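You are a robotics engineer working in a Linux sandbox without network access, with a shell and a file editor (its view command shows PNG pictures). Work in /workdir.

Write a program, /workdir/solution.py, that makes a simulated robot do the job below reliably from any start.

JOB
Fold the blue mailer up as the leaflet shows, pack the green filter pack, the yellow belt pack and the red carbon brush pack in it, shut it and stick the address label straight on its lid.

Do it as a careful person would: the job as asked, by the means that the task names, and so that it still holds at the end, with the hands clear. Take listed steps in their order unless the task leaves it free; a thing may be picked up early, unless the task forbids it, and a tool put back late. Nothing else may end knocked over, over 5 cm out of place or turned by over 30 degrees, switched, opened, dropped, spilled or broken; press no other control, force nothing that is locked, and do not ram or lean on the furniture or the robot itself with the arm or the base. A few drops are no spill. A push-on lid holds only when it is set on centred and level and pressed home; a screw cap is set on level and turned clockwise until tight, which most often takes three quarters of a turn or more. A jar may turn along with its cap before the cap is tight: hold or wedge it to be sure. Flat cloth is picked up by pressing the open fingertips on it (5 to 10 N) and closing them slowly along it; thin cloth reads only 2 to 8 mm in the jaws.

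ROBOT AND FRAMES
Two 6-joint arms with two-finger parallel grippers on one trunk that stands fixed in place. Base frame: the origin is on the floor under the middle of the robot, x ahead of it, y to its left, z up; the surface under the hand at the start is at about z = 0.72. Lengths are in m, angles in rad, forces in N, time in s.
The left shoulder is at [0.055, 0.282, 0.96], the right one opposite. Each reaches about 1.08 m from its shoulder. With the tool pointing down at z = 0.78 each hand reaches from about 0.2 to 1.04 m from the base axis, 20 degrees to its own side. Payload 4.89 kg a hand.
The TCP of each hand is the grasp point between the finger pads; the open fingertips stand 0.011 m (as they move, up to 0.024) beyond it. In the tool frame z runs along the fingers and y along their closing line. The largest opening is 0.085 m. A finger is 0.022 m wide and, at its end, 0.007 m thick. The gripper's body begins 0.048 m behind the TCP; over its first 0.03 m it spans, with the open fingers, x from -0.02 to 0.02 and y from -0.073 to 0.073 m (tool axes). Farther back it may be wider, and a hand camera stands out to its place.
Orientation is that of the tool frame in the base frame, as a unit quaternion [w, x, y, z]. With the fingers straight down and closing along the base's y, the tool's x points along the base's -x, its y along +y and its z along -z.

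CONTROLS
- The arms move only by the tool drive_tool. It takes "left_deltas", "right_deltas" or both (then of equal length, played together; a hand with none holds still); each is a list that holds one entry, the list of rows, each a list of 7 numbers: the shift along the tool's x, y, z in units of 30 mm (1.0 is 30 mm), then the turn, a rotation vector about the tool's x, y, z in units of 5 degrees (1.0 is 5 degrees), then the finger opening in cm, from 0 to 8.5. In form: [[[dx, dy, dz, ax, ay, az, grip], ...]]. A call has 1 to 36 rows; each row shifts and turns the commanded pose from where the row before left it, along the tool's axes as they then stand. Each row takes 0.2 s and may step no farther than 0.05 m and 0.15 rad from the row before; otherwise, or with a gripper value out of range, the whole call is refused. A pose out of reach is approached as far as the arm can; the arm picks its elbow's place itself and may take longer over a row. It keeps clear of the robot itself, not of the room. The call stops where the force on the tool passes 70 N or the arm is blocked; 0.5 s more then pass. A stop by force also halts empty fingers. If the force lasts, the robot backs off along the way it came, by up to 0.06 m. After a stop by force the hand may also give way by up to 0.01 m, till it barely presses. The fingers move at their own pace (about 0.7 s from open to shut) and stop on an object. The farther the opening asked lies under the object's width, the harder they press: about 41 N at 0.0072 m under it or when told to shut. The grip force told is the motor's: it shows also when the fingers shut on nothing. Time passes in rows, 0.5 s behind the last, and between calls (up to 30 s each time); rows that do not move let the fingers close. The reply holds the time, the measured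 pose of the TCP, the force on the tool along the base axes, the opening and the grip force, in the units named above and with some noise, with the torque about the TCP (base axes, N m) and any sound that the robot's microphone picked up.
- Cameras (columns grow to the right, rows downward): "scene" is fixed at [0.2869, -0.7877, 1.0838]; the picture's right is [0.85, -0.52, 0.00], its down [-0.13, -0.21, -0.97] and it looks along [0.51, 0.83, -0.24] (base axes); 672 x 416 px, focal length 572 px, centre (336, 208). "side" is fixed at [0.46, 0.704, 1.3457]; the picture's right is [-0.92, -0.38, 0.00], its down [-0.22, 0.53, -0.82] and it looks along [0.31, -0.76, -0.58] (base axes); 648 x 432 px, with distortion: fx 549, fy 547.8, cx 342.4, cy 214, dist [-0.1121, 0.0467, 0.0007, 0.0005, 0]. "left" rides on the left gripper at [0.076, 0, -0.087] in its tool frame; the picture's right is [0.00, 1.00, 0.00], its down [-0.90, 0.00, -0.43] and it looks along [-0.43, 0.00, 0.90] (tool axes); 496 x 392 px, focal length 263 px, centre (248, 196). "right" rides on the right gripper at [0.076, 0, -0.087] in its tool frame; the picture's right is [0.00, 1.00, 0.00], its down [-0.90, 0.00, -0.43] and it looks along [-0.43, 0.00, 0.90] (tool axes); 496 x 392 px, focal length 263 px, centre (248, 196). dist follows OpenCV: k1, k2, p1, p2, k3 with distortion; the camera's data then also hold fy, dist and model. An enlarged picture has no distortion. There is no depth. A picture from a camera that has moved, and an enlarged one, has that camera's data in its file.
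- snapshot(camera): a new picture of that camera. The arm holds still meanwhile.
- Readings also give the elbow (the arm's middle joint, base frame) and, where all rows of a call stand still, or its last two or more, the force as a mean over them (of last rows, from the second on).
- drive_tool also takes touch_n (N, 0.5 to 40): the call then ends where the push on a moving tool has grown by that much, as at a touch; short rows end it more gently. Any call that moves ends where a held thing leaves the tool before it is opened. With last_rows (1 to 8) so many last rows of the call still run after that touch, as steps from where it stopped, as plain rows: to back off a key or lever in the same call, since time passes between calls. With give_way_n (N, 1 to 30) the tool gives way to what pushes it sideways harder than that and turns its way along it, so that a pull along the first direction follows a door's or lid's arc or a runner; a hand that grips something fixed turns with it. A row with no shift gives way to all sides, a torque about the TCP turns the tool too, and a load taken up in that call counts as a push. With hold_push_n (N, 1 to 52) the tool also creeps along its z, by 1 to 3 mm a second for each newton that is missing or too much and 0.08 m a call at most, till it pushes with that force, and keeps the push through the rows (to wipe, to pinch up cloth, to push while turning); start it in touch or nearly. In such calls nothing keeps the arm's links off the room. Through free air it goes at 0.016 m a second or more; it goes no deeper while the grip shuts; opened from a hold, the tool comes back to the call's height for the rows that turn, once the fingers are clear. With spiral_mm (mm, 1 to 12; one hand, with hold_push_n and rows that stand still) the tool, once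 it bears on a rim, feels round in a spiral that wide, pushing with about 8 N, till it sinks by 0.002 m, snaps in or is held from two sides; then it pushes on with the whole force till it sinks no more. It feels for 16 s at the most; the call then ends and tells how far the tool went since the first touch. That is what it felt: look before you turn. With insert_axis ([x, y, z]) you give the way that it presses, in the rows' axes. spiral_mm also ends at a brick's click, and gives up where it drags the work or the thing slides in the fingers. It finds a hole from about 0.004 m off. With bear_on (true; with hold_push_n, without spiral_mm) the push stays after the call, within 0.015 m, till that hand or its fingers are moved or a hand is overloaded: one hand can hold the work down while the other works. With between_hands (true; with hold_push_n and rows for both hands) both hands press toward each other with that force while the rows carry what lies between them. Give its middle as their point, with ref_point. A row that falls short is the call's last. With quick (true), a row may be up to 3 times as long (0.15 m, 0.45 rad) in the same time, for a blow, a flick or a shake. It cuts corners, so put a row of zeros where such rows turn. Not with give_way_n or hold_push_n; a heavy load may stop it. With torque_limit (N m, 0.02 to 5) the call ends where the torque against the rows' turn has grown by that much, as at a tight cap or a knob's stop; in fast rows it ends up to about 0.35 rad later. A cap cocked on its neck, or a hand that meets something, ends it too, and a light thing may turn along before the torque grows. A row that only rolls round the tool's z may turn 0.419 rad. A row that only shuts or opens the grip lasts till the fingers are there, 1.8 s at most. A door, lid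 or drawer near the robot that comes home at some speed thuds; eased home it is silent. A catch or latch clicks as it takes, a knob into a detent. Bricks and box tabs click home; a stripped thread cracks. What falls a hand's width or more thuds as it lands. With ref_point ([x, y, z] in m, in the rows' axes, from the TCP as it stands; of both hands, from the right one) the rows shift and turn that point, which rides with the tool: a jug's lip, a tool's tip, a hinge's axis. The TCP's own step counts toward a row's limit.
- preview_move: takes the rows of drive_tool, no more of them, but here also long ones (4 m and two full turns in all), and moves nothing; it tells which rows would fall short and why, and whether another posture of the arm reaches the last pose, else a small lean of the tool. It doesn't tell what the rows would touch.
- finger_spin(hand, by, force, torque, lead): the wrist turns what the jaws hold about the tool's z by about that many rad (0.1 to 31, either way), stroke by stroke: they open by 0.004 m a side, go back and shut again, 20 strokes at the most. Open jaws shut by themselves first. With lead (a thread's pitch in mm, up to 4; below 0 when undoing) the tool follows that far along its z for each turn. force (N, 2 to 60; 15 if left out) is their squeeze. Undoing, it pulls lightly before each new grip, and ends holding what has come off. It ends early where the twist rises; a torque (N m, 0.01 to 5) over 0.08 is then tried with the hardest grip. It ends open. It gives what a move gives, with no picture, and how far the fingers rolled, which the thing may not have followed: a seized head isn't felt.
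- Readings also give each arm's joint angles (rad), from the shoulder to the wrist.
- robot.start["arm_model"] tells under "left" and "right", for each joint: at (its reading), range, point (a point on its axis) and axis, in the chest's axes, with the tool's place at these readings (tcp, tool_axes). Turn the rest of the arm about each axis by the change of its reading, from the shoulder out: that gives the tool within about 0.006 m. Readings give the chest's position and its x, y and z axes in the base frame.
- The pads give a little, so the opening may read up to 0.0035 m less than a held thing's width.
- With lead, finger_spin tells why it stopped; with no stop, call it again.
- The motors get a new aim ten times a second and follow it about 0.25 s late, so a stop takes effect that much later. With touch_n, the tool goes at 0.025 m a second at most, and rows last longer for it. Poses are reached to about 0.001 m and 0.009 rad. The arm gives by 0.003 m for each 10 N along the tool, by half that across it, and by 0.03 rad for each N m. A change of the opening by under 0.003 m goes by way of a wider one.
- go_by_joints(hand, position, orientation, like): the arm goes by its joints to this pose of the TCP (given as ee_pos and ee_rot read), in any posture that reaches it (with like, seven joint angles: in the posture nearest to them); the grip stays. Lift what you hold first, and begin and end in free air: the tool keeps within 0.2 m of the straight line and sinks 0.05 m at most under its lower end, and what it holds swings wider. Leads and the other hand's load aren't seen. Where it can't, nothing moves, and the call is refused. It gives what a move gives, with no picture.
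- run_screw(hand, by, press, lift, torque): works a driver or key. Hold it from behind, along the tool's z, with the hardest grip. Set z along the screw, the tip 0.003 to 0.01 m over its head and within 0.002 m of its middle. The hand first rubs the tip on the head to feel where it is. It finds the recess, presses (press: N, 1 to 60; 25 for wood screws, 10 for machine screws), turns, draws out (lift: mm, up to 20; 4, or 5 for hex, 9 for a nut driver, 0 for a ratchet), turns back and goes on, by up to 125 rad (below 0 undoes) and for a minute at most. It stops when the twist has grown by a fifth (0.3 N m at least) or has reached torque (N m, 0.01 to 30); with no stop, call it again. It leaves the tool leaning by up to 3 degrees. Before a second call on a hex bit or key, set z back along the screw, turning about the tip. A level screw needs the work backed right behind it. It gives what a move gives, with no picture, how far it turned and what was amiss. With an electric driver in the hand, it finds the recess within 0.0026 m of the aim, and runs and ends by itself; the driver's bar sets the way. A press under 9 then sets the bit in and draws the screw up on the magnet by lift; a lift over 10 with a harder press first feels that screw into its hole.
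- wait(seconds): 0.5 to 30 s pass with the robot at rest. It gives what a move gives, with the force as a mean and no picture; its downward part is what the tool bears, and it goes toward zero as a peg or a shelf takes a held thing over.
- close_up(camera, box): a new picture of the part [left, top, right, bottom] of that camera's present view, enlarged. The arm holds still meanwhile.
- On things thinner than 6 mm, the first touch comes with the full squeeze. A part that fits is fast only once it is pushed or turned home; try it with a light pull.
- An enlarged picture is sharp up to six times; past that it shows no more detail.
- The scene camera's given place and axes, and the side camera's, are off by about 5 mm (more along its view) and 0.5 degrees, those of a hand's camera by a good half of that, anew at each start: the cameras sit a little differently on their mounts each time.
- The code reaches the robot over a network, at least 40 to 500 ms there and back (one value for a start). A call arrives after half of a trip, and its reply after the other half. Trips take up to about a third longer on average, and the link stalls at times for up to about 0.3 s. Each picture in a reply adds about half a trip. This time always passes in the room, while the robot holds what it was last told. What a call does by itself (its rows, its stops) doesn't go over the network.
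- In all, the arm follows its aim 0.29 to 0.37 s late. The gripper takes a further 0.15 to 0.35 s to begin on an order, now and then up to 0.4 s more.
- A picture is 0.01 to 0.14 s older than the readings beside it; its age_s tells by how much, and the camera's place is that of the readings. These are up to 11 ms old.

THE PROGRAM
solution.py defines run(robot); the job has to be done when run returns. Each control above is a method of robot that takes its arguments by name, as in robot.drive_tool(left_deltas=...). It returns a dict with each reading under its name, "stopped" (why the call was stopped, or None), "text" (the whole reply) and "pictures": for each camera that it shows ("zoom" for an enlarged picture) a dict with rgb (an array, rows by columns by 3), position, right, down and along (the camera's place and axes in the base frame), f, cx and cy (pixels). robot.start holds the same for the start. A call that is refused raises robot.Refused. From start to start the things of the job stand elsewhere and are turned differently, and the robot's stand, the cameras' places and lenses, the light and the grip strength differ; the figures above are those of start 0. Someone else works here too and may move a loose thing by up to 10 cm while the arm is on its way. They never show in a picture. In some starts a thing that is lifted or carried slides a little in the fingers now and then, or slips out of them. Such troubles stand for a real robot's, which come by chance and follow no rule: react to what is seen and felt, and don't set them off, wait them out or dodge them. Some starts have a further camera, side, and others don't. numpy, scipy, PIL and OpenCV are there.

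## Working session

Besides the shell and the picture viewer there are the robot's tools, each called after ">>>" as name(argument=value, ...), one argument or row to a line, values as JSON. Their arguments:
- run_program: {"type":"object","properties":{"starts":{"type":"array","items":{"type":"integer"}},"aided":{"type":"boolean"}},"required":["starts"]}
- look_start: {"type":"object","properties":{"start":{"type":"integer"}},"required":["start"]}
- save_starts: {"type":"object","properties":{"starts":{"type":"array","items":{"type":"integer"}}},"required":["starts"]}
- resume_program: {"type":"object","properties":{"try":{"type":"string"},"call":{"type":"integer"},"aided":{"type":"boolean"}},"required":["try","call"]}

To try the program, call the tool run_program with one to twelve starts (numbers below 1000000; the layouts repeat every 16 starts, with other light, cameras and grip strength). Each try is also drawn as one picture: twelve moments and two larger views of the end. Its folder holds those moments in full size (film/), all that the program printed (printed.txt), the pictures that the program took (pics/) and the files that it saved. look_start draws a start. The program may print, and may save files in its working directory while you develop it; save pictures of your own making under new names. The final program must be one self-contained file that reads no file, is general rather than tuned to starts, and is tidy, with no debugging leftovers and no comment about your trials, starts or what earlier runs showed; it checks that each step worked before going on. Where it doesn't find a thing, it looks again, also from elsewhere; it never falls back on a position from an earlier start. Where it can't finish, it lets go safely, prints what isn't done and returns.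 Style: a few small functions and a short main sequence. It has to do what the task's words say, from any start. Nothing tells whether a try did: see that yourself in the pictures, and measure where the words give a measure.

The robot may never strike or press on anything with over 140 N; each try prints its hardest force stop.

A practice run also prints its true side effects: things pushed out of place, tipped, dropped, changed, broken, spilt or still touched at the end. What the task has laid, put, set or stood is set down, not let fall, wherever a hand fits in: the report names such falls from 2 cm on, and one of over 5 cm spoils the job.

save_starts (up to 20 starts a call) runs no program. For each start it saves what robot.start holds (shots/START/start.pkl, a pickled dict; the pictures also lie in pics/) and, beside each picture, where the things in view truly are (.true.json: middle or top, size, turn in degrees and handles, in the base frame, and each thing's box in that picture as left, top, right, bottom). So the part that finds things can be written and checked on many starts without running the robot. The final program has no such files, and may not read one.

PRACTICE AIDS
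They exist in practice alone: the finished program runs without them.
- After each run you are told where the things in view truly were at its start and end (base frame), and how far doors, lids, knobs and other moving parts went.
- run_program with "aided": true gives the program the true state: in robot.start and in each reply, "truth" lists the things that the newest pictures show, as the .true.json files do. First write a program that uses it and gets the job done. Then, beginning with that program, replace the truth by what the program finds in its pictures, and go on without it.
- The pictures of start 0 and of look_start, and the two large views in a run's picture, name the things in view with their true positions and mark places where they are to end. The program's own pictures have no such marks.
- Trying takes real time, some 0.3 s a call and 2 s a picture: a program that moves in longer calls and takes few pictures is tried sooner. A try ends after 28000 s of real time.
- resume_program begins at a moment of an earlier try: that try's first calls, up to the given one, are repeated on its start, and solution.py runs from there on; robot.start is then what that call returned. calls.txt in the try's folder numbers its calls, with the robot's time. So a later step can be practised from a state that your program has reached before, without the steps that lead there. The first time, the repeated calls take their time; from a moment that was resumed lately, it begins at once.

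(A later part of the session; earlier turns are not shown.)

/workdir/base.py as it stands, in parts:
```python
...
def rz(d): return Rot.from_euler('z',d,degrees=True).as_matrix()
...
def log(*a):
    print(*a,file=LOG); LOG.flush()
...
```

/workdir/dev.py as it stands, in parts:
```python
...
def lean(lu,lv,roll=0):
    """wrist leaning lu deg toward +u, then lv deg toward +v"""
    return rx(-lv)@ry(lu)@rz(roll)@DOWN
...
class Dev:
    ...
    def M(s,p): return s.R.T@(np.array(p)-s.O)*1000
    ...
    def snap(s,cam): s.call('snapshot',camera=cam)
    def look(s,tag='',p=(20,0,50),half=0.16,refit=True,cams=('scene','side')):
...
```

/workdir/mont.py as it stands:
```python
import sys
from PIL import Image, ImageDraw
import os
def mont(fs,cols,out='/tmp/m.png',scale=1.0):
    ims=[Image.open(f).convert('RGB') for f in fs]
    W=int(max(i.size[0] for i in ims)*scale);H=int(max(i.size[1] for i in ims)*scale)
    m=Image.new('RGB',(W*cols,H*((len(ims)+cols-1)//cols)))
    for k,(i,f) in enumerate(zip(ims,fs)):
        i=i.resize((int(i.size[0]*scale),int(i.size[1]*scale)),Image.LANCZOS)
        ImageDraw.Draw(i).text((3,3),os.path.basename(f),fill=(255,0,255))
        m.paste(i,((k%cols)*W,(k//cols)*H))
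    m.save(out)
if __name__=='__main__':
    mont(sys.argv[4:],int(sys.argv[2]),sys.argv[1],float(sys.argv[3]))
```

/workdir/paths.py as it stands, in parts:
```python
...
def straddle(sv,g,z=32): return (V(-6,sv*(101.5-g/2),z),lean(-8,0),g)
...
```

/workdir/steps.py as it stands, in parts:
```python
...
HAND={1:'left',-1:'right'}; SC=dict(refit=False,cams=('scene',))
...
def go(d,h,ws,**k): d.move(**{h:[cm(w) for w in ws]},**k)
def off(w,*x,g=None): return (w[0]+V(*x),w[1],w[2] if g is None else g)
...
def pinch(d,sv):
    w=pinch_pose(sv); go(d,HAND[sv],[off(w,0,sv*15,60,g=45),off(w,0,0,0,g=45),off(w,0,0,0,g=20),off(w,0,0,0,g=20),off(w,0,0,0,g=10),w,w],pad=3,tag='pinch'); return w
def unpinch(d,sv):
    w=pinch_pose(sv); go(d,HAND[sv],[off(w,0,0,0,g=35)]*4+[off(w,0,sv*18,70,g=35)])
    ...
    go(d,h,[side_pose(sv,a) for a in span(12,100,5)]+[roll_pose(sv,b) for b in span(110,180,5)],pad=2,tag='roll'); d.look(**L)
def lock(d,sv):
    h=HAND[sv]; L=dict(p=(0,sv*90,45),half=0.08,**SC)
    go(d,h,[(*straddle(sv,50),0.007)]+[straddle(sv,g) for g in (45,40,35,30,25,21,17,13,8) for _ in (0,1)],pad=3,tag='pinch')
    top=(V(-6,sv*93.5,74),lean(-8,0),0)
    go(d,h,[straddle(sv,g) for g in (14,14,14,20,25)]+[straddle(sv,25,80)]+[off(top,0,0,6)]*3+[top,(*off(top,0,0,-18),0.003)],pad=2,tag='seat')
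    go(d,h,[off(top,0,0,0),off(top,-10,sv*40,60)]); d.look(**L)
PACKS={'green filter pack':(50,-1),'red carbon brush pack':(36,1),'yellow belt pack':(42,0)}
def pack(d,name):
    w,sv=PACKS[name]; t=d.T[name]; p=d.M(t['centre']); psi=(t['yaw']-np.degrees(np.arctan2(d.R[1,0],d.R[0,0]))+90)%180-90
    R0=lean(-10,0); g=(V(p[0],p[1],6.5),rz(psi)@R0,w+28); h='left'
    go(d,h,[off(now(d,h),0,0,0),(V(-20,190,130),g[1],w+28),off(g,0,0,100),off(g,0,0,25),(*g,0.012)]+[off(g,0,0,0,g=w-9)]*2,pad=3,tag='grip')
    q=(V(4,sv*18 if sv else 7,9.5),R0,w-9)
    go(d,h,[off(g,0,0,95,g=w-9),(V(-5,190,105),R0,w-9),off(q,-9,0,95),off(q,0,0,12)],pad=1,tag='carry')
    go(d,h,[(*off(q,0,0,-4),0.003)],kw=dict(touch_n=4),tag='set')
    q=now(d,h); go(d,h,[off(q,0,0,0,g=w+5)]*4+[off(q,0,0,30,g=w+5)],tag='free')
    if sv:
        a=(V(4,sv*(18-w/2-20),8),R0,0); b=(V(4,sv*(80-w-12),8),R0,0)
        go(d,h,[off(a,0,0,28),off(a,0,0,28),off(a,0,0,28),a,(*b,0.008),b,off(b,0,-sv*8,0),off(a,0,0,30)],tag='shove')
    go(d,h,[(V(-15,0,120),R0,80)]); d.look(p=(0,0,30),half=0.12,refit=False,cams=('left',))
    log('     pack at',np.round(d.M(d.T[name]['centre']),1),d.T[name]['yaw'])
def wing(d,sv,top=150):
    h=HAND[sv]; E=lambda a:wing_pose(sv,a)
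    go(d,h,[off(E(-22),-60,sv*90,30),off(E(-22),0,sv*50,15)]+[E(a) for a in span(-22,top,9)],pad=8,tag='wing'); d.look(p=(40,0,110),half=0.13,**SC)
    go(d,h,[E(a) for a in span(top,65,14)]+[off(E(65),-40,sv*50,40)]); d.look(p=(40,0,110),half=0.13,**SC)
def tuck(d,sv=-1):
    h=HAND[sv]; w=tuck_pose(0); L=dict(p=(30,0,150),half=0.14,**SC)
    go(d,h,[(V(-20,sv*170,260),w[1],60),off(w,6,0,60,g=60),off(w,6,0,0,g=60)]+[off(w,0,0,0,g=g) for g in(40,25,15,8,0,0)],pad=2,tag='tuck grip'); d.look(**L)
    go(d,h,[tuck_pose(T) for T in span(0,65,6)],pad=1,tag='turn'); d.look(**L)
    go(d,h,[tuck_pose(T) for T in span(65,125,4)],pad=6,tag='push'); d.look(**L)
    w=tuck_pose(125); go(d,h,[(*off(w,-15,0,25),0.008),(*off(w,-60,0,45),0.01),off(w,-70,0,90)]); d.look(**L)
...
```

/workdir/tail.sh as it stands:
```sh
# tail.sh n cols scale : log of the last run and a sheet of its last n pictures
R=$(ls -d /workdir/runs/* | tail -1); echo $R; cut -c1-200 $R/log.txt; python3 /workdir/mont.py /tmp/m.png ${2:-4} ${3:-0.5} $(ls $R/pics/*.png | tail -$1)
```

View /workdir/start0/pics/000_scene.png

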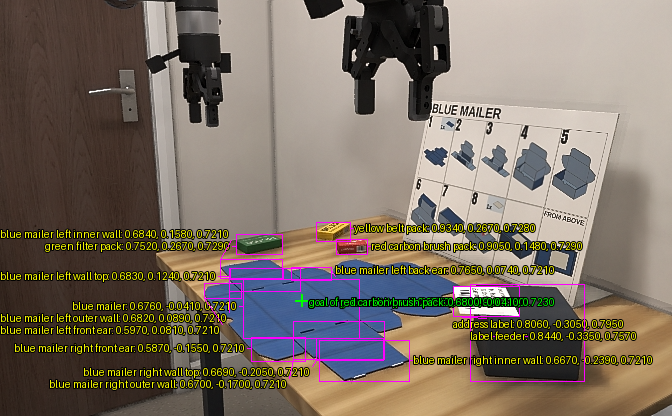

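```bash
cd /workdir && python3 - <<'E'
s=open('steps.py').read()
a=s.index('def lock('); b=s.index('PACKS=')
s=s[:a]+'''def lock(d,sv):
    h=HAND[sv]; L=dict(p=(0,sv*90,45),half=0.08,**SC)
    go(d,h,[(*straddle(sv,50),0.007)]+[straddle(sv,g) for g in (45,40,35,30,25,21) for _ in (0,1)],pad=0,tag='pinch')
    go(d,h,[straddle(sv,g,z) for g,z in ((18,29),(15,26),(12,23),(9,20),(6,18))for _ in (0,1)],pad=2,tag='pinch'); d.look(**L)
    w=straddle(sv,9,18); go(d,h,[(w[0],w[1],0)],pad=4,tag='pinch0'); d.look(**L)
    top=(V(-6,sv*93.5,74),lean(-8,0),0)
    go(d,h,[straddle(sv,g,18) for g in (14,14,14,20,25)]+[straddle(sv,25,80)]+[off(top,0,0,6)]*3,tag='open'); d.look(**L)
    go(d,h,[top,(*off(top,0,0,-18),0.003)],pad=2,tag='seat')
    go(d,h,[off(top,0,0,0),off(top,-10,sv*40,60)]); d.look(**L)
'''+s[b:]
open('steps.py','w').write(s)
E
cat > solution.py <<'E'
import sys; sys.path.insert(0,'/workdir')
exec(open('/workdir/dev.py').read()); exec(open('/workdir/steps.py').read())
def run(robot):
    d=Dev(robot,(33,110))
    lock(d,1); unpinch(d,-1); go(d,'right',[(V(-60,-230,160),lean(0,-15,90),45)]); d.look()
    for n in PACKS: pack(d,n)
E
```

```text
(no output)
```

>>> resume_program(
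  try="033_start0",
  call=110,
  aided=true,
)

```text
start 0: the program ran to its end; ended at 317 s after 35 calls; force stops 0; side effects: none; picture: runs/034_start0/film.png
truly, at the start (base frame, m): blue mailer middle [0.676, -0.041, 0.721], turned -92.0 degrees; green filter pack middle [0.752, 0.267, 0.729], turned -176.0 degrees; blue mailer inside top [0.68, -0.041, 0.723], turned -92.0 degrees; yellow belt pack middle [0.934, 0.267, 0.728], turned 32.0 degrees; red carbon brush pack middle [0.905, 0.148, 0.729], turned -23.0 degrees; address label middle [0.806, -0.305, 0.795], turned -128.0 degrees; blue mailer left inner wall middle [0.684, 0.158, 0.721], turned to 0.0 degrees (shut 90.0, open 0.0); blue mailer left wall top middle [0.683, 0.124, 0.721], turned to 0.0 degrees (shut 90.0, open 0.0); blue mailer left outer wall middle [0.682, 0.089, 0.721], turned to -0.0 degrees (shut 90.0, open 0.0); blue mailer left front ear middle [0.597, 0.081, 0.721], turned to -0.0 degrees (shut 90.0, open 0.0); blue mailer right inner wall middle [0.667, -0.239, 0.721], turned to 0.0 degrees (shut 90.0, open 0.0); blue mailer right wall top middle [0.669, -0.205, 0.721], turned to 0.0 degrees (shut 90.0, open 0.0); blue mailer left back ear middle [0.765, 0.074, 0.721], turned to 0.0 degrees (shut 90.0, open 0.0); label feeder middle [0.844, -0.335, 0.757], turned -128.0 degrees; blue mailer right outer wall middle [0.67, -0.17, 0.721], turned to -0.0 degrees (shut 90.0, open 0.0); blue mailer right front ear middle [0.587, -0.155, 0.721], turned to -0.0 degrees (shut 90.0, open 0.0)
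truly, at the end (base frame, m): blue mailer middle [0.643, -0.041, 0.721], turned -93.0 degrees; green filter pack middle [0.761, 0.262, 0.729], turned -176.0 degrees; blue mailer inside top [0.647, -0.041, 0.723], turned -93.0 degrees; yellow belt pack middle [0.648, -0.034, 0.731], turned -3.0 degrees; red carbon brush pack middle [0.65, 0.024, 0.732], turned -3.0 degrees; address label middle [0.806, -0.304, 0.795], turned -129.0 degrees; blue mailer lid middle [0.709, -0.044, 0.836], turned to 0.4 degrees (shut 90.0, open 0.0); blue mailer front wall middle [0.59, -0.038, 0.753], turned to 89.9 degrees (shut 90.0, open 0.0); blue mailer tuck flap middle [0.717, -0.044, 0.915], turned to 0.1 degrees (shut 90.0, open 0.0); blue mailer left wall top middle [0.648, 0.054, 0.785], turned to 88.0 degrees (shut 90.0, open 0.0); blue mailer right wall top middle [0.639, -0.136, 0.785], turned to 88.1 degrees (shut 90.0, open 0.0); blue mailer back wall middle [0.7, -0.043, 0.753], turned to 83.8 degrees (shut 90.0, open 0.0); blue mailer left inner wall middle [0.648, 0.051, 0.754], turned to 91.3 degrees (shut 90.0, open 0.0); blue mailer right inner wall middle [0.639, -0.132, 0.754], turned to 91.2 degrees (shut 90.0, open 0.0); blue mailer left front ear middle [0.618, 0.056, 0.752], turned to 89.5 degrees (shut 90.0, open 0.0); blue mailer right front ear middle [0.609, -0.134, 0.752], turned to 89.5 degrees (shut 90.0, open 0.0)
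truly, parts that move: blue mailer left inner wall turns from 90 (shut) to 0 (open) degrees: 0 at the start, -0.1 to 102.9 on the way, 91.3 at the end; blue mailer left wall top turns from 90 (shut) to 0 (open) degrees: 0 at the start, -0.1 to 90.3 on the way, 88 at the end; blue mailer left outer wall turns from 90 (shut) to 0 (open) degrees: -0 at the start, -0 to 90.4 on the way, 89.5 at the end; blue mailer left front ear turns from 90 (shut) to 0 (open) degrees: -0 at the start, -34.8 to 148.5 on the way, 89.5 at the end; blue mailer right inner wall turns from 90 (shut) to 0 (open) degrees: 0 at the start, 0 to 108.5 on the way, 91.2 at the end; blue mailer right wall top turns from 90 (shut) to 0 (open) degrees: 0 at the start, -0.4 to 90.3 on the way, 88.1 at the end; blue mailer left back ear turns from 90 (shut) to 0 (open) degrees: 0 at the start, -33.2 to 151.7 on the way, 89.4 at the end; blue mailer right outer wall turns from 90 (shut) to 0 (open) degrees: -0 at the start, -0 to 89.9 on the way, 89.5 at the end
```

```bash
cd /workdir && ./tail.sh 9 3 0.6
```

```text
/workdir/runs/034_start0
#111 t=246.4 pinch L tip[-4.9 92.2 30.2] F[ 0.2 -2.5 -1. ] g21.7
#112 t=249.6 pinch L tip[-4.5 96.  29.1] F[-5.9 -8.4 24.9] g13.4
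   #113 ANG  FW=90 LBE=89 LFE=90 LIW=103 LOW=90 LWT=71 RFE=90 RIW=91 ROW=90 RWT=88 | base [-0.  3.  1.] -93.0 0 real 311
#114 t=252.0 pinch0 L tip[-4.2 97.4 27.3] F[-4.  -2.5 22.4] g9.3 heard: click, click
   #115 ANG  FW=90 LBE=89 LFE=90 LIW=99 LOW=90 LWT=82 RFE=90 RIW=91 ROW=90 RWT=88 | base [-0.  2.  1.] -93.0 0 real 315
#116 t=254.9 open L tip[-4.6 96.6 78.4] F[0.6 0.  0.4] g0.0
   #117 ANG  FW=90 LFE=90 LIW=98 LOW=90 LWT=82 RFE=90 RIW=91 ROW=90 RWT=88 | base [-0.  2.  2.] -93.0 0 real 320
#118 t=257.6 seat L tip[-4.7 94.4 67.1] F[-7.9  1.1 26.5] g0.0
   #120 ANG  BW=84 FW=90 LOW=90 LWT=88 RBE=89 RFE=90 RIW=91 ROW=90 RWT=88 | base [-0.  2.  2.] -93.0 0 real 326
   #124 ANG  FW=90 LBE=89 LFE=90 LIW=91 LOW=90 LWT=88 | base [-0.  1.  1.] -93.0 0 real 330
#125 t=268.0 grip L tip[ 98.2 313.7  11.2] F[ 0.8 -1.9  9.9] g43.7
   (held thing left) stopped in row 3 (left hand): the held t
#127 t=273.0 carry L tip[  3.9 -19.2  21.6] F[ 0.1  0.9 -0.3] g40.1
#128 t=274.9 set L tip[  3.9 -19.2   6.8] F[-0.6 -0.  -0.3] g40.1
#129 t=276.6 free L tip[  2.6 -19.9  35.1] F[ 0.1 -0.4  0.2] g55.3
#130 t=280.3 shove L tip[ 1.6 26.6 39.1] F[0.5 0.1 0.5] g0.1
   #132 ANG  BW=84 FW=90 LIW=91 LWT=88 RIW=91 RWT=88 | base [ 0. -0.  1.] -93.0 0 real 342
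     pack at [102.4 308.3   9. ] -176.0
#133 t=286.9 grip L tip[250.8 199.1  10.5] F[ 0.6 -0.3  1.6] g35.8
#134 t=291.4 carry L tip[ 2.9 15.4 23.5] F[ 0.3  0.5 -0.4] g35.8
#135 t=293.3 set L tip[ 3.7 16.3 13.5] F[-0.2  0.1  1.5] g35.8 stopped in row 6 (left hand): the force on the tool changed by as much as was asked; the c
#136 t=295.0 free L tip[ 2.2 15.5 41.7] F[ 0.1  0.4 -0.4] g40.9
#137 t=298.7 shove L tip[  3.5 -20.3  38.3] F[-0.1  0.1  0.7] g0.1
   #139 ANG  BW=84 FW=90 LFE=90 LIW=91 LWT=88 RIW=91 RWT=88 | base [ 0. -0.  1.] -93.0 0 real 355
     pack at [ 3.9 62.  12. ] -2.0
#140 t=306.8 grip L tip[275.  321.4   7.1] F[-0.4 -0.1 -0.3] g41.1
#141 t=311.5 carry L tip[ 3.5  5.8 23.3] F[-0.2 -0.2 -0.2] g41.1
#142 t=313.5 set L tip[ 4.2  6.4 10.2] F[-0.4  0.4  0.6] g41.1 stopped in row 6 (left hand): the force on the tool changed by as much as was asked; the c
#143 t=315.2 free L tip[ 2.4  7.5 38.7] F[-0.1  0.3  0.5] g46.7
   #145 ANG  BW=84 FW=90 LFE=90 LIW=91 LWT=88 RFE=90 RIW=91 RWT=88 | base [ 0. -0.  1.] -93.0 0 real 367
     pack at [ 4.7  6.9 11. ] -3.0
```

```bash
cd /workdir && cat > solution.py <<'E'
import sys; sys.path.insert(0,'/workdir')
exec(open('/workdir/dev.py').read()); exec(open('/workdir/steps.py').read())
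def run(robot):
    d=Dev(robot,(34,124))
    name='green filter pack'
    w,sv=PACKS[name]; t=d.T[name]; p=d.M(t['centre']); psi=(t['yaw']-np.degrees(np.arctan2(d.R[1,0],d.R[0,0]))+90)%180-90
    log(t,p,psi)
    R0=lean(-10,0); g=(V(p[0],p[1],6.5),rz(psi)@R0,w+28); h='left'
    go(d,h,[(V(-20,190,130),g[1],w+28),off(g,0,0,100)],tag='above'); d.snap('left'); log(d.M(d.T[name]['centre']),d.T[name]['yaw'])
    go(d,h,[off(g,0,0,25)],tag='near'); d.snap('left'); log(d.M(d.T[name]['centre']),d.T[name]['yaw'])
    go(d,h,[(*g,0.012)],tag='down'); d.snap('left'); log(d.M(d.T[name]['centre']),d.T[name]['yaw'])
    go(d,h,[off(g,0,0,0,g=w-9)]*2,pad=3,tag='grip'); d.snap('left'); log(d.M(d.T[name]['centre']),d.T[name]['yaw'])
E
```

```text
(no output)
```

>>> resume_program(
  try="034_start0",
  call=124,
  aided=true,
)

```text
start 0: the program ran to its end; ended at 270 s after 8 calls; force stops 0; side effects: none; picture: runs/035_start0/film.png
truly, at the start (base frame, m): blue mailer middle [0.676, -0.041, 0.721], turned -92.0 degrees; green filter pack middle [0.752, 0.267, 0.729], turned -176.0 degrees; blue mailer inside top [0.68, -0.041, 0.723], turned -92.0 degrees; yellow belt pack middle [0.934, 0.267, 0.728], turned 32.0 degrees; red carbon brush pack middle [0.905, 0.148, 0.729], turned -23.0 degrees; address label middle [0.806, -0.305, 0.795], turned -128.0 degrees; blue mailer left inner wall middle [0.684, 0.158, 0.721], turned to 0.0 degrees (shut 90.0, open 0.0); blue mailer left wall top middle [0.683, 0.124, 0.721], turned to 0.0 degrees (shut 90.0, open 0.0); blue mailer left outer wall middle [0.682, 0.089, 0.721], turned to -0.0 degrees (shut 90.0, open 0.0); blue mailer left front ear middle [0.597, 0.081, 0.721], turned to -0.0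 degrees (shut 90.0, open 0.0); blue mailer right inner wall middle [0.667, -0.239, 0.721], turned to 0.0 degrees (shut 90.0, open 0.0); blue mailer right wall top middle [0.669, -0.205, 0.721], turned to 0.0 degrees (shut 90.0, open 0.0); blue mailer left back ear middle [0.765, 0.074, 0.721], turned to 0.0 degrees (shut 90.0, open 0.0); label feeder middle [0.844, -0.335, 0.757], turned -128.0 degrees; blue mailer right outer wall middle [0.67, -0.17, 0.721], turned to -0.0 degrees (shut 90.0, open 0.0); blue mailer right front ear middle [0.587, -0.155, 0.721], turned to -0.0 degrees (shut 90.0, open 0.0)
truly, at the end (base frame, m): blue mailer middle [0.643, -0.041, 0.721], turned -93.0 degrees; green filter pack middle [0.774, 0.19, 0.729], turned 173.0 degrees; blue mailer inside top [0.647, -0.041, 0.723], turned -93.0 degrees; yellow belt pack middle [0.934, 0.267, 0.728], turned 32.0 degrees; red carbon brush pack middle [0.905, 0.148, 0.729], turned -23.0 degrees; address label middle [0.806, -0.304, 0.795], turned -129.0 degrees; blue mailer right lid wing middle [0.703, -0.154, 0.836], turned to 0.8 degrees (shut 90.0, open 0.0); blue mailer right wall top middle [0.639, -0.136, 0.785], turned to 88.1 degrees (shut 90.0, open 0.0); blue mailer right outer wall middle [0.639, -0.139, 0.753], turned to 89.5 degrees (shut 90.0, open 0.0); blue mailer right inner wall middle [0.639, -0.132, 0.754], turned to 91.2 degrees (shut 90.0, open 0.0); blue mailer left lid wing middle [0.714, 0.066, 0.836], turned to 0.1 degrees (shut 90.0, open 0.0); blue mailer left back ear middle [0.681, 0.053, 0.754], turned to 89.4 degrees (shut 90.0, open 0.0); blue mailer left outer wall middle [0.648, 0.058, 0.753], turned to 89.5 degrees (shut 90.0, open 0.0); blue mailer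 left wall top middle [0.648, 0.055, 0.785], turned to 88.0 degrees (shut 90.0, open 0.0); blue mailer left inner wall middle [0.648, 0.051, 0.754], turned to 91.3 degrees (shut 90.0, open 0.0); blue mailer left front ear middle [0.618, 0.056, 0.752], turned to 89.5 degrees (shut 90.0, open 0.0)
truly, parts that move: blue mailer left inner wall turns from 90 (shut) to 0 (open) degrees: 0 at the start, 0 to 102.9 on the way, 91.3 at the end; blue mailer left wall top turns from 90 (shut) to 0 (open) degrees: 0 at the start, 0 to 90.3 on the way, 88 at the end; blue mailer left outer wall turns from 90 (shut) to 0 (open) degrees: -0 at the start, -0 to 90.4 on the way, 89.5 at the end; blue mailer left front ear turns from 90 (shut) to 0 (open) degrees: -0 at the start, -0 to 90 on the way, 89.5 at the end; blue mailer right inner wall turns from 90 (shut) to 0 (open) degrees: 0 at the start, 0 to 91.2 on the way, 91.2 at the end; blue mailer right wall top turns from 90 (shut) to 0 (open) degrees: 0 at the start, 0 to 88.2 on the way, 88.1 at the end; blue mailer left back ear turns from 90 (shut) to 0 (open) degrees: 0 at the start, 0 to 89.4 on the way, 89.4 at the end; blue mailer right outer wall turns from 90 (shut) to 0 (open) degrees: -0 at the start, -0 to 89.5 on the way, 89.5 at the end
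```

```bash
cd /workdir && ./tail.sh 4 2 1
```

```text
/workdir/runs/035_start0
{'name': 'green filter pack', 'centre': [0.752, 0.267, 0.729], 'size': [0.082, 0.05, 0.018], 'yaw': -176.0, 'tilt': 0, 'foot_top_z': [0.72, 0.738], 't': 262.7} [ 93.1 312.9   9. ] 6.931202613055888
#125 t=265.2 above L tip[ 95.5 316.1 105.4] F[ 0.4  0.  -0.1] g78.9
[ 93.1 312.9   9. ] -176.0
#127 t=266.5 near L tip[ 96.2 314.2  29.6] F[-0.4  0.5 -0.3] g78.9
[113.8 260.8   9. ] 177.0
#129 t=268.0 down L tip[ 97.4 312.3  12.3] F[-1.  -1.8 13.3] g80.4
[122.9 239.3  10. ] 173.0
#131 t=269.9 grip L tip[ 95.9 313.8   5.3] F[ 0.4  0.3 -0.3] g41.4
[119.1 237.1   9. ] 173.0
```

View /tmp/m.png

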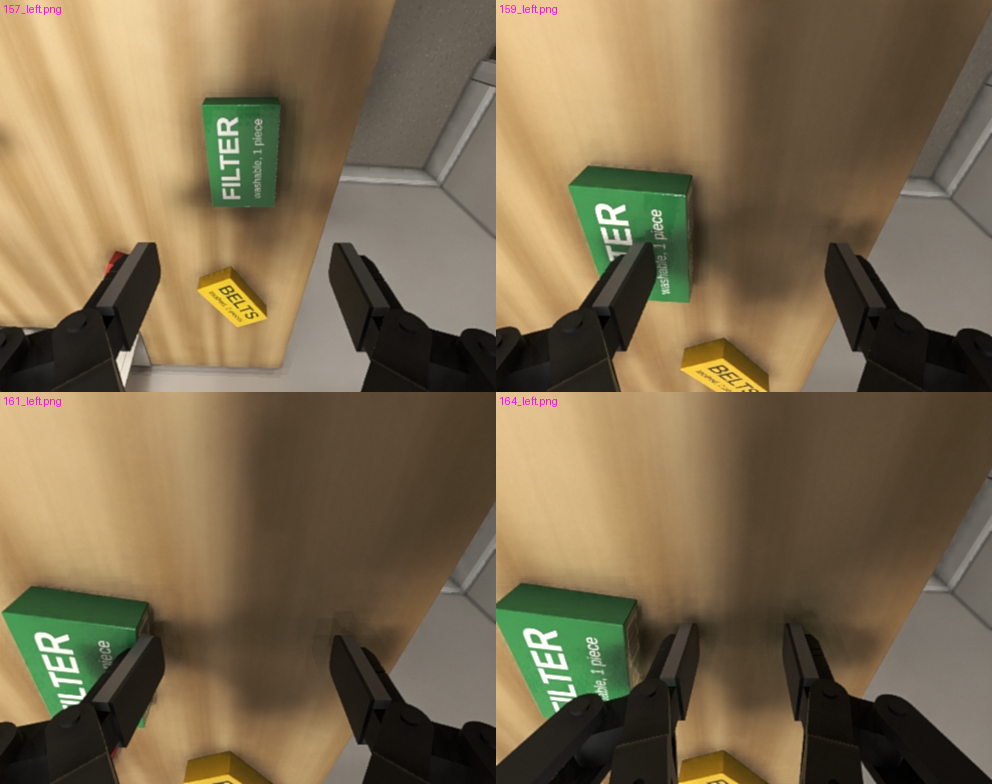

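```bash
cd /workdir && python3 - <<'E'
s=open('steps.py').read()
a=s.index('def pack('); b=s.index("    q=(V(4,sv*18")
s=s[:a]+'''def pack(d,name):
    w,sv=PACKS[name]; R0=lean(-10,0); h='left'
    go(d,h,[(V(-20,190,130),R0,w+28)])
    for k in range(4):
        t=d.T[name]; p=d.M(t['centre']); psi=(t['yaw']-np.degrees(np.arctan2(d.R[1,0],d.R[0,0]))+90)%180-90
        g=(V(p[0],p[1],6.5),rz(psi)@R0,w+28)
        go(d,h,[off(g,0,0,100),off(g,0,0,30)],pad=2); d.snap('left')
        if np.linalg.norm(d.M(d.T[name]['centre'])-p)<3: break
        go(d,h,[off(g,0,0,100)]); d.snap('left')
    go(d,h,[(*g,0.012)]+[off(g,0,0,0,g=w-9)]*2,pad=3,tag='grip')
'''+s[b:]
open('steps.py','w').write(s)
E
cat > solution.py <<'E'
import sys; sys.path.insert(0,'/workdir')
exec(open('/workdir/dev.py').read()); exec(open('/workdir/steps.py').read())
def run(robot):
    d=Dev(robot,(34,124))
    for n in PACKS: pack(d,n)
    go(d,'left',[(V(-60,200,150),lean(-10,0),0)]); d.look()
    pinch(d,-1); wing(d,1)
E
```

```text
(no output)
```

>>> resume_program(
  try="034_start0",
  call=124,
  aided=true,
)

```text
start 0: the program ran to its end; ended at 344 s after 42 calls; force stops 0; side effects: spares mailer front is still touched; picture: runs/036_start0/film.png
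truly, at the start (base frame, m): blue mailer middle [0.676, -0.041, 0.721], turned -92.0 degrees; green filter pack middle [0.752, 0.267, 0.729], turned -176.0 degrees; blue mailer inside top [0.68, -0.041, 0.723], turned -92.0 degrees; yellow belt pack middle [0.934, 0.267, 0.728], turned 32.0 degrees; red carbon brush pack middle [0.905, 0.148, 0.729], turned -23.0 degrees; address label middle [0.806, -0.305, 0.795], turned -128.0 degrees; blue mailer left inner wall middle [0.684, 0.158, 0.721], turned to 0.0 degrees (shut 90.0, open 0.0); blue mailer left wall top middle [0.683, 0.124, 0.721], turned to 0.0 degrees (shut 90.0, open 0.0); blue mailer left outer wall middle [0.682, 0.089, 0.721], turned to -0.0 degrees (shut 90.0, open 0.0); blue mailer left front ear middle [0.597, 0.081, 0.721], turned to -0.0 degrees (shut 90.0, open 0.0); blue mailer right inner wall middle [0.667, -0.239, 0.721], turned to 0.0 degrees (shut 90.0, open 0.0); blue mailer right wall top middle [0.669, -0.205, 0.721], turned to 0.0 degrees (shut 90.0, open 0.0); blue mailer left back ear middle [0.765, 0.074, 0.721], turned to 0.0 degrees (shut 90.0, open 0.0); label feeder middle [0.844, -0.335, 0.757], turned -128.0 degrees; blue mailer right outer wall middle [0.67, -0.17, 0.721], turned to -0.0 degrees (shut 90.0, open 0.0); blue mailer right front ear middle [0.587, -0.155, 0.721], turned to -0.0 degrees (shut 90.0, open 0.0)
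truly, at the end (base frame, m): blue mailer middle [0.646, -0.041, 0.722], turned -93.0 degrees; green filter pack middle [0.647, -0.103, 0.732], turned 177.0 degrees; blue mailer inside top [0.65, -0.041, 0.723], turned -93.0 degrees; yellow belt pack middle [0.652, -0.034, 0.731], turned -3.0 degrees; red carbon brush pack middle [0.65, 0.025, 0.732], turned -2.0 degrees; address label middle [0.806, -0.304, 0.795], turned -129.0 degrees; blue mailer front wall middle [0.593, -0.038, 0.753], turned to 90.0 degrees (shut 90.0, open 0.0); blue mailer right wall top middle [0.642, -0.136, 0.785], turned to 88.1 degrees (shut 90.0, open 0.0); blue mailer right inner wall middle [0.642, -0.132, 0.754], turned to 91.2 degrees (shut 90.0, open 0.0); blue mailer right outer wall middle [0.641, -0.139, 0.753], turned to 89.6 degrees (shut 90.0, open 0.0); blue mailer left lid wing middle [0.679, 0.044, 0.837], turned to 90.9 degrees (shut 90.0, open 0.0); blue mailer back wall middle [0.699, -0.043, 0.753], turned to 91.2 degrees (shut 90.0, open 0.0); blue mailer lid middle [0.698, -0.043, 0.836], turned to -1.4 degrees (shut 90.0, open 0.0); blue mailer right lid wing middle [0.693, -0.153, 0.837], turned to 0.8 degrees (shut 90.0, open 0.0); blue mailer left wall top middle [0.651, 0.054, 0.785], turned to 88.0 degrees (shut 90.0, open 0.0); blue mailer left front ear middle [0.621, 0.055, 0.752], turned to 89.5 degrees (shut 90.0, open 0.0)
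truly, parts that move: blue mailer left inner wall turns from 90 (shut) to 0 (open) degrees: 0 at the start, 0 to 91.3 on the way, 91.3 at the end; blue mailer left wall top turns from 90 (shut) to 0 (open) degrees: 0 at the start, 0 to 88 on the way, 88 at the end; blue mailer left outer wall turns from 90 (shut) to 0 (open) degrees: -0 at the start, -0 to 89.5 on the way, 89.5 at the end; blue mailer left front ear turns from 90 (shut) to 0 (open) degrees: -0 at the start, -0 to 89.5 on the way, 89.5 at the end; blue mailer right inner wall turns from 90 (shut) to 0 (open) degrees: 0 at the start, 0 to 91.2 on the way, 91.2 at the end; blue mailer right wall top turns from 90 (shut) to 0 (open) degrees: 0 at the start, 0 to 88.1 on the way, 88.1 at the end; blue mailer left back ear turns from 90 (shut) to 0 (open) degrees: 0 at the start, 0 to 89.5 on the way, 89.5 at the end; blue mailer right outer wall turns from 90 (shut) to 0 (open) degrees: -0 at the start, -0 to 89.6 on the way, 89.6 at the end
```

```bash
cd /workdir && ./tail.sh 6 3 0.6
```

```text
/workdir/runs/036_start0
#132 t=273.2 grip L tip[123.9 240.2   6.3] F[-0.4  0.6 -0.4] g50.2
#133 t=277.3 carry L tip[  4.7 -16.8  19.9] F[-0.4 -0.5 -0.2] g50.2
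#134 t=279.2 set L tip[  5.3 -15.7   9.5] F[ 0.4  0.6 -0.1] g50.2 stopped in row 6 (left hand): the force on the tool changed by as much as was asked; the c
#135 t=280.9 free L tip[  6.3 -16.2  38.1] F[ 0.2 -0.1  0.1] g54.6
#136 t=284.6 shove L tip[ 2.7 27.6 38.4] F[-0.3  0.1  0.6] g0.2
   #138 ANG  BW=84 FW=90 LFE=90 LIW=91 LWT=88 RIW=91 RWT=88 | base [ 0. -0.  1.] -93.0 0 real 18
     pack at [  3.8 -55.2  12. ] 176.0
#142 t=293.1 grip L tip[252.5 201.    7.9] F[ 0.5 -1.   2.4] g35.9
#143 t=297.7 carry L tip[ 4.7 18.3 22. ] F[ 0.  -0.1 -0.7] g35.9
#144 t=299.5 set L tip[ 3.6 17.7 11.2] F[ 0.2 -0.1  0.9] g35.9 stopped in row 6 (left hand): the force on the tool changed by as much as was asked; the c
#145 t=301.2 free L tip[ 4.8 17.5 40.2] F[-0.3  0.4  0. ] g41.0
#146 t=305.1 shove L tip[  4.4 -20.9  38.5] F[-0.3 -0.7 -0.1] g0.0
   #148 ANG  BW=84 FW=90 LIW=91 LWT=88 RIW=91 RWT=88 | base [ 0. -0.  1.] -93.0 0 real 34
     pack at [ 0.9 61.8 12. ] -2.0
#152 t=315.0 grip L tip[274.9 320.9   6.2] F[-0.5  0.2  0.1] g41.0
#153 t=319.8 carry L tip[ 4.6  7.1 21.6] F[-0.3  0.4 -0.7] g41.0
#154 t=321.8 set L tip[4.8 7.  9.4] F[-0.6 -0.   0.5] g41.0 stopped in row 6 (left hand): the force on the tool changed by as much as was asked; the c
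#155 t=323.4 free L tip[ 4.9  6.9 39.5] F[-0.3 -0.1 -0.5] g46.9
   #157 ANG  BW=84 FW=90 LFE=90 LIW=91 LWT=88 RIW=91 RWT=88 | base [ 0. -0.  1.] -93.0 0 real 49
     pack at [ 5.7  7.  11. ] -3.0
   #160 ANG  LBE=89 LFE=90 LIW=91 LOW=90 LWT=88 RIW=91 ROW=90 RWT=88 | base [ 0. -0.  1.] -93.0 0 real 52
#161 t=331.4 pinch R tip[-50.7 -46.4  32.3] F[-0.1 -0.8  0.6] g3.0
#163 t=340.9 wing L tip[ 36.5  54.  116.7] F[-0.5  1.2 -1.1] g0.0
   #164 ANG  FW=90 L=-4 LBE=90 LIW=91 LWT=88 LWg=161 RBE=90 RIW=91 ROW=90 RWT=88 | base [ 4. -1.  2.] -93.0 0 real 74
   #166 ANG  BW=91 FW=90 LFE=90 LWT=88 LWg=91 RIW=91 ROW=90 RWT=88 | base [3. 0. 2.] -93.0 0 real 80
```

View /tmp/m.png

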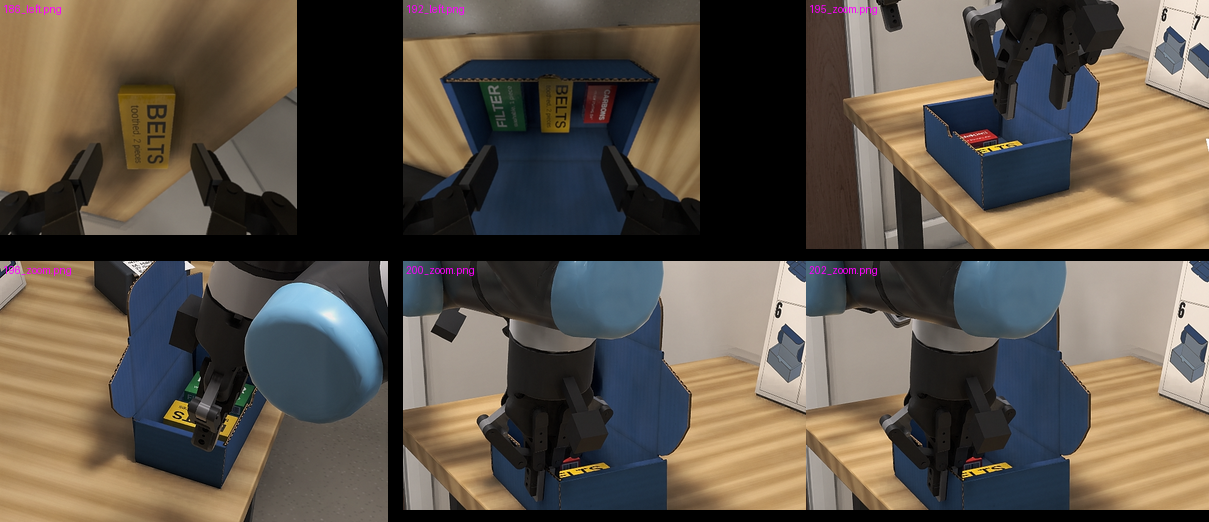

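```bash
cd /workdir && cat > solution.py <<'E'
import sys; sys.path.insert(0,'/workdir')
exec(open('/workdir/dev.py').read()); exec(open('/workdir/steps.py').read())
def run(robot):
    d=Dev(robot,(36,166))
    go(d,'left',[(V(-40,200,170),lean(0,15,-90),45)]); unpinch(d,-1); go(d,'right',[(V(-40,-200,170),lean(0,-30),0)])
    pinch(d,1); wing(d,-1,145); d.look(p=(40,0,110)); tuck(d,-1); d.look(p=(40,0,110))
E
```

```text
(no output)
```

>>> resume_program(
  try="036_start0",
  call=166,
  aided=true,
)

```text
start 0: the program crashed; ended at 381 s after 15 calls; force stops 1, the hardest at 75 N; side effects: spares mailer front is still touched; spares mailer flap is still touched; spares mailer left dust is still touched; picture: runs/037_start0/film.png
truly, at the start (base frame, m): blue mailer middle [0.676, -0.041, 0.721], turned -92.0 degrees; green filter pack middle [0.752, 0.267, 0.729], turned -176.0 degrees; blue mailer inside top [0.68, -0.041, 0.723], turned -92.0 degrees; yellow belt pack middle [0.934, 0.267, 0.728], turned 32.0 degrees; red carbon brush pack middle [0.905, 0.148, 0.729], turned -23.0 degrees; address label middle [0.806, -0.305, 0.795], turned -128.0 degrees; blue mailer left inner wall middle [0.684, 0.158, 0.721], turned to 0.0 degrees (shut 90.0, open 0.0); blue mailer left wall top middle [0.683, 0.124, 0.721], turned to 0.0 degrees (shut 90.0, open 0.0); blue mailer left outer wall middle [0.682, 0.089, 0.721], turned to -0.0 degrees (shut 90.0, open 0.0); blue mailer left front ear middle [0.597, 0.081, 0.721], turned to -0.0 degrees (shut 90.0, open 0.0); blue mailer right inner wall middle [0.667, -0.239, 0.721], turned to 0.0 degrees (shut 90.0, open 0.0); blue mailer right wall top middle [0.669, -0.205,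 0.721], turned to 0.0 degrees (shut 90.0, open 0.0); blue mailer left back ear middle [0.765, 0.074, 0.721], turned to 0.0 degrees (shut 90.0, open 0.0); label feeder middle [0.844, -0.335, 0.757], turned -128.0 degrees; blue mailer right outer wall middle [0.67, -0.17, 0.721], turned to -0.0 degrees (shut 90.0, open 0.0); blue mailer right front ear middle [0.587, -0.155, 0.721], turned to -0.0 degrees (shut 90.0, open 0.0)
truly, at the end (base frame, m): blue mailer middle [0.634, -0.038, 0.722], turned -95.0 degrees; green filter pack middle [0.636, -0.099, 0.732], turned 174.0 degrees; blue mailer inside top [0.638, -0.038, 0.723], turned -95.0 degrees; yellow belt pack middle [0.641, -0.031, 0.732], turned -5.0 degrees; red carbon brush pack middle [0.641, 0.028, 0.733], turned -4.0 degrees; address label middle [0.806, -0.304, 0.795], turned -129.0 degrees; blue mailer tuck flap middle [0.619, -0.036, 0.877], turned to 52.7 degrees (shut 90.0, open 0.0); blue mailer front wall middle [0.577, -0.032, 0.753], turned to 81.5 degrees (shut 90.0, open 0.0); blue mailer left wall top middle [0.644, 0.057, 0.786], turned to 78.5 degrees (shut 90.0, open 0.0); blue mailer left inner wall middle [0.643, 0.053, 0.755], turned to 100.8 degrees (shut 90.0, open 0.0); blue mailer left outer wall middle [0.644, 0.06, 0.754], turned to 89.6 degrees (shut 90.0, open 0.0); blue mailer left lid wing middle [0.66, 0.042, 0.818], turned to 104.1 degrees (shut 90.0, open 0.0); blue mailer lid middle [0.672, -0.041, 0.829], turned to 38.7 degrees (shut 90.0, open 0.0); blue mailer left back ear middle [0.678, 0.054, 0.755], turned to 90.1 degrees (shut 90.0, open 0.0); blue mailer right lid wing middle [0.661, -0.151, 0.829], turned to 1.3 degrees (shut 90.0, open 0.0); blue mailer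 back wall middle [0.693, -0.043, 0.753], turned to 81.6 degrees (shut 90.0, open 0.0)
truly, parts that move: blue mailer left inner wall turns from 90 (shut) to 0 (open) degrees: 0 at the start, 0 to 100.8 on the way, 100.8 at the end; blue mailer left wall top turns from 90 (shut) to 0 (open) degrees: 0 at the start, 0 to 88 on the way, 78.5 at the end; blue mailer left outer wall turns from 90 (shut) to 0 (open) degrees: -0 at the start, -0 to 89.6 on the way, 89.6 at the end; blue mailer left front ear turns from 90 (shut) to 0 (open) degrees: -0 at the start, -0 to 90.1 on the way, 90.1 at the end; blue mailer right inner wall turns from 90 (shut) to 0 (open) degrees: 0 at the start, 0 to 91.2 on the way, 91.2 at the end; blue mailer right wall top turns from 90 (shut) to 0 (open) degrees: 0 at the start, 0 to 88.1 on the way, 86.3 at the end; blue mailer left back ear turns from 90 (shut) to 0 (open) degrees: 0 at the start, 0 to 90.1 on the way, 90.1 at the end; blue mailer right outer wall turns from 90 (shut) to 0 (open) degrees: -0 at the start, -0 to 89.6 on the way, 89.6 at the end
Traceback (most recent call last):
  File "solution.py", line 6, in run
    pinch(d,1); wing(d,-1,145); d.look(p=(40,0,110)); tuck(d,-1); d.look(p=(40,0,110))
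                                                      ~~~~^^^^^^
  File "<string>", line 97, in tuck
  File "<string>", line 4, in go
  File "<string>", line 75, in move
RuntimeError: force
```

```bash
cd /workdir && ./tail.sh 10 4 0.6
```

```text
/workdir/runs/037_start0
#170 t=356.4 pinch L tip[-48.6  46.6  41.9] F[ 4.5 -3.5 14.4] g6.4
#171 t=363.9 wing R tip[ 36.5 -54.3 117.1] F[1.8 0.5 1.2] g0.0
   #172 ANG  FW=83 L=43 LFE=89 LIW=93 LOW=90 LWT=86 LWg=116 RWT=86 | base [ 1. -4.  2.] -100.0 0 real 106
   #174 ANG  FW=83 L=43 LBE=90 LFE=89 LIW=93 LOW=90 LWT=86 LWg=116 | base [ 1. -5.  2.] -101.0 0 real 112
   #176 ANG  FW=83 L=43 LBE=90 LFE=89 LIW=93 LOW=90 LWT=86 LWg=116 | base [ 1. -5.  2.] -101.0 0 real 114
#177 t=374.6 tuck grip R tip[ 62.1 -26.4 195.6] F[-0.5  0.  -0.5] g0.0
   #178 ANG  BW=83 FW=83 L=43 LBE=90 LFE=89 LIW=93 LOW=90 LWT=86 LWg=117 | base [1. 1. 2.] -100.0 0 real 127
#179 t=378.1 turn R tip[ 32.8 -27.4 191.2] F[-5.9  0.3 28.8] g0.0
   #180 ANG  FW=83 L=38 LBE=90 LFE=89 LIW=94 LOW=90 LWT=86 LWg=113 TF=31 | base [2. 2. 1.] -100.0 0 real 134
#181 t=380.5 push L tip[-72.8  45.4  39.5] F[-0.8 -1.3  0.7] g4.1 R tip[ 20.6 -27.  183.8] F[ 5.6 -1.7 10.8] g38.8 stopped in row 8 (right hand): the force on the tool passed its limit at 75 N (the re
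```

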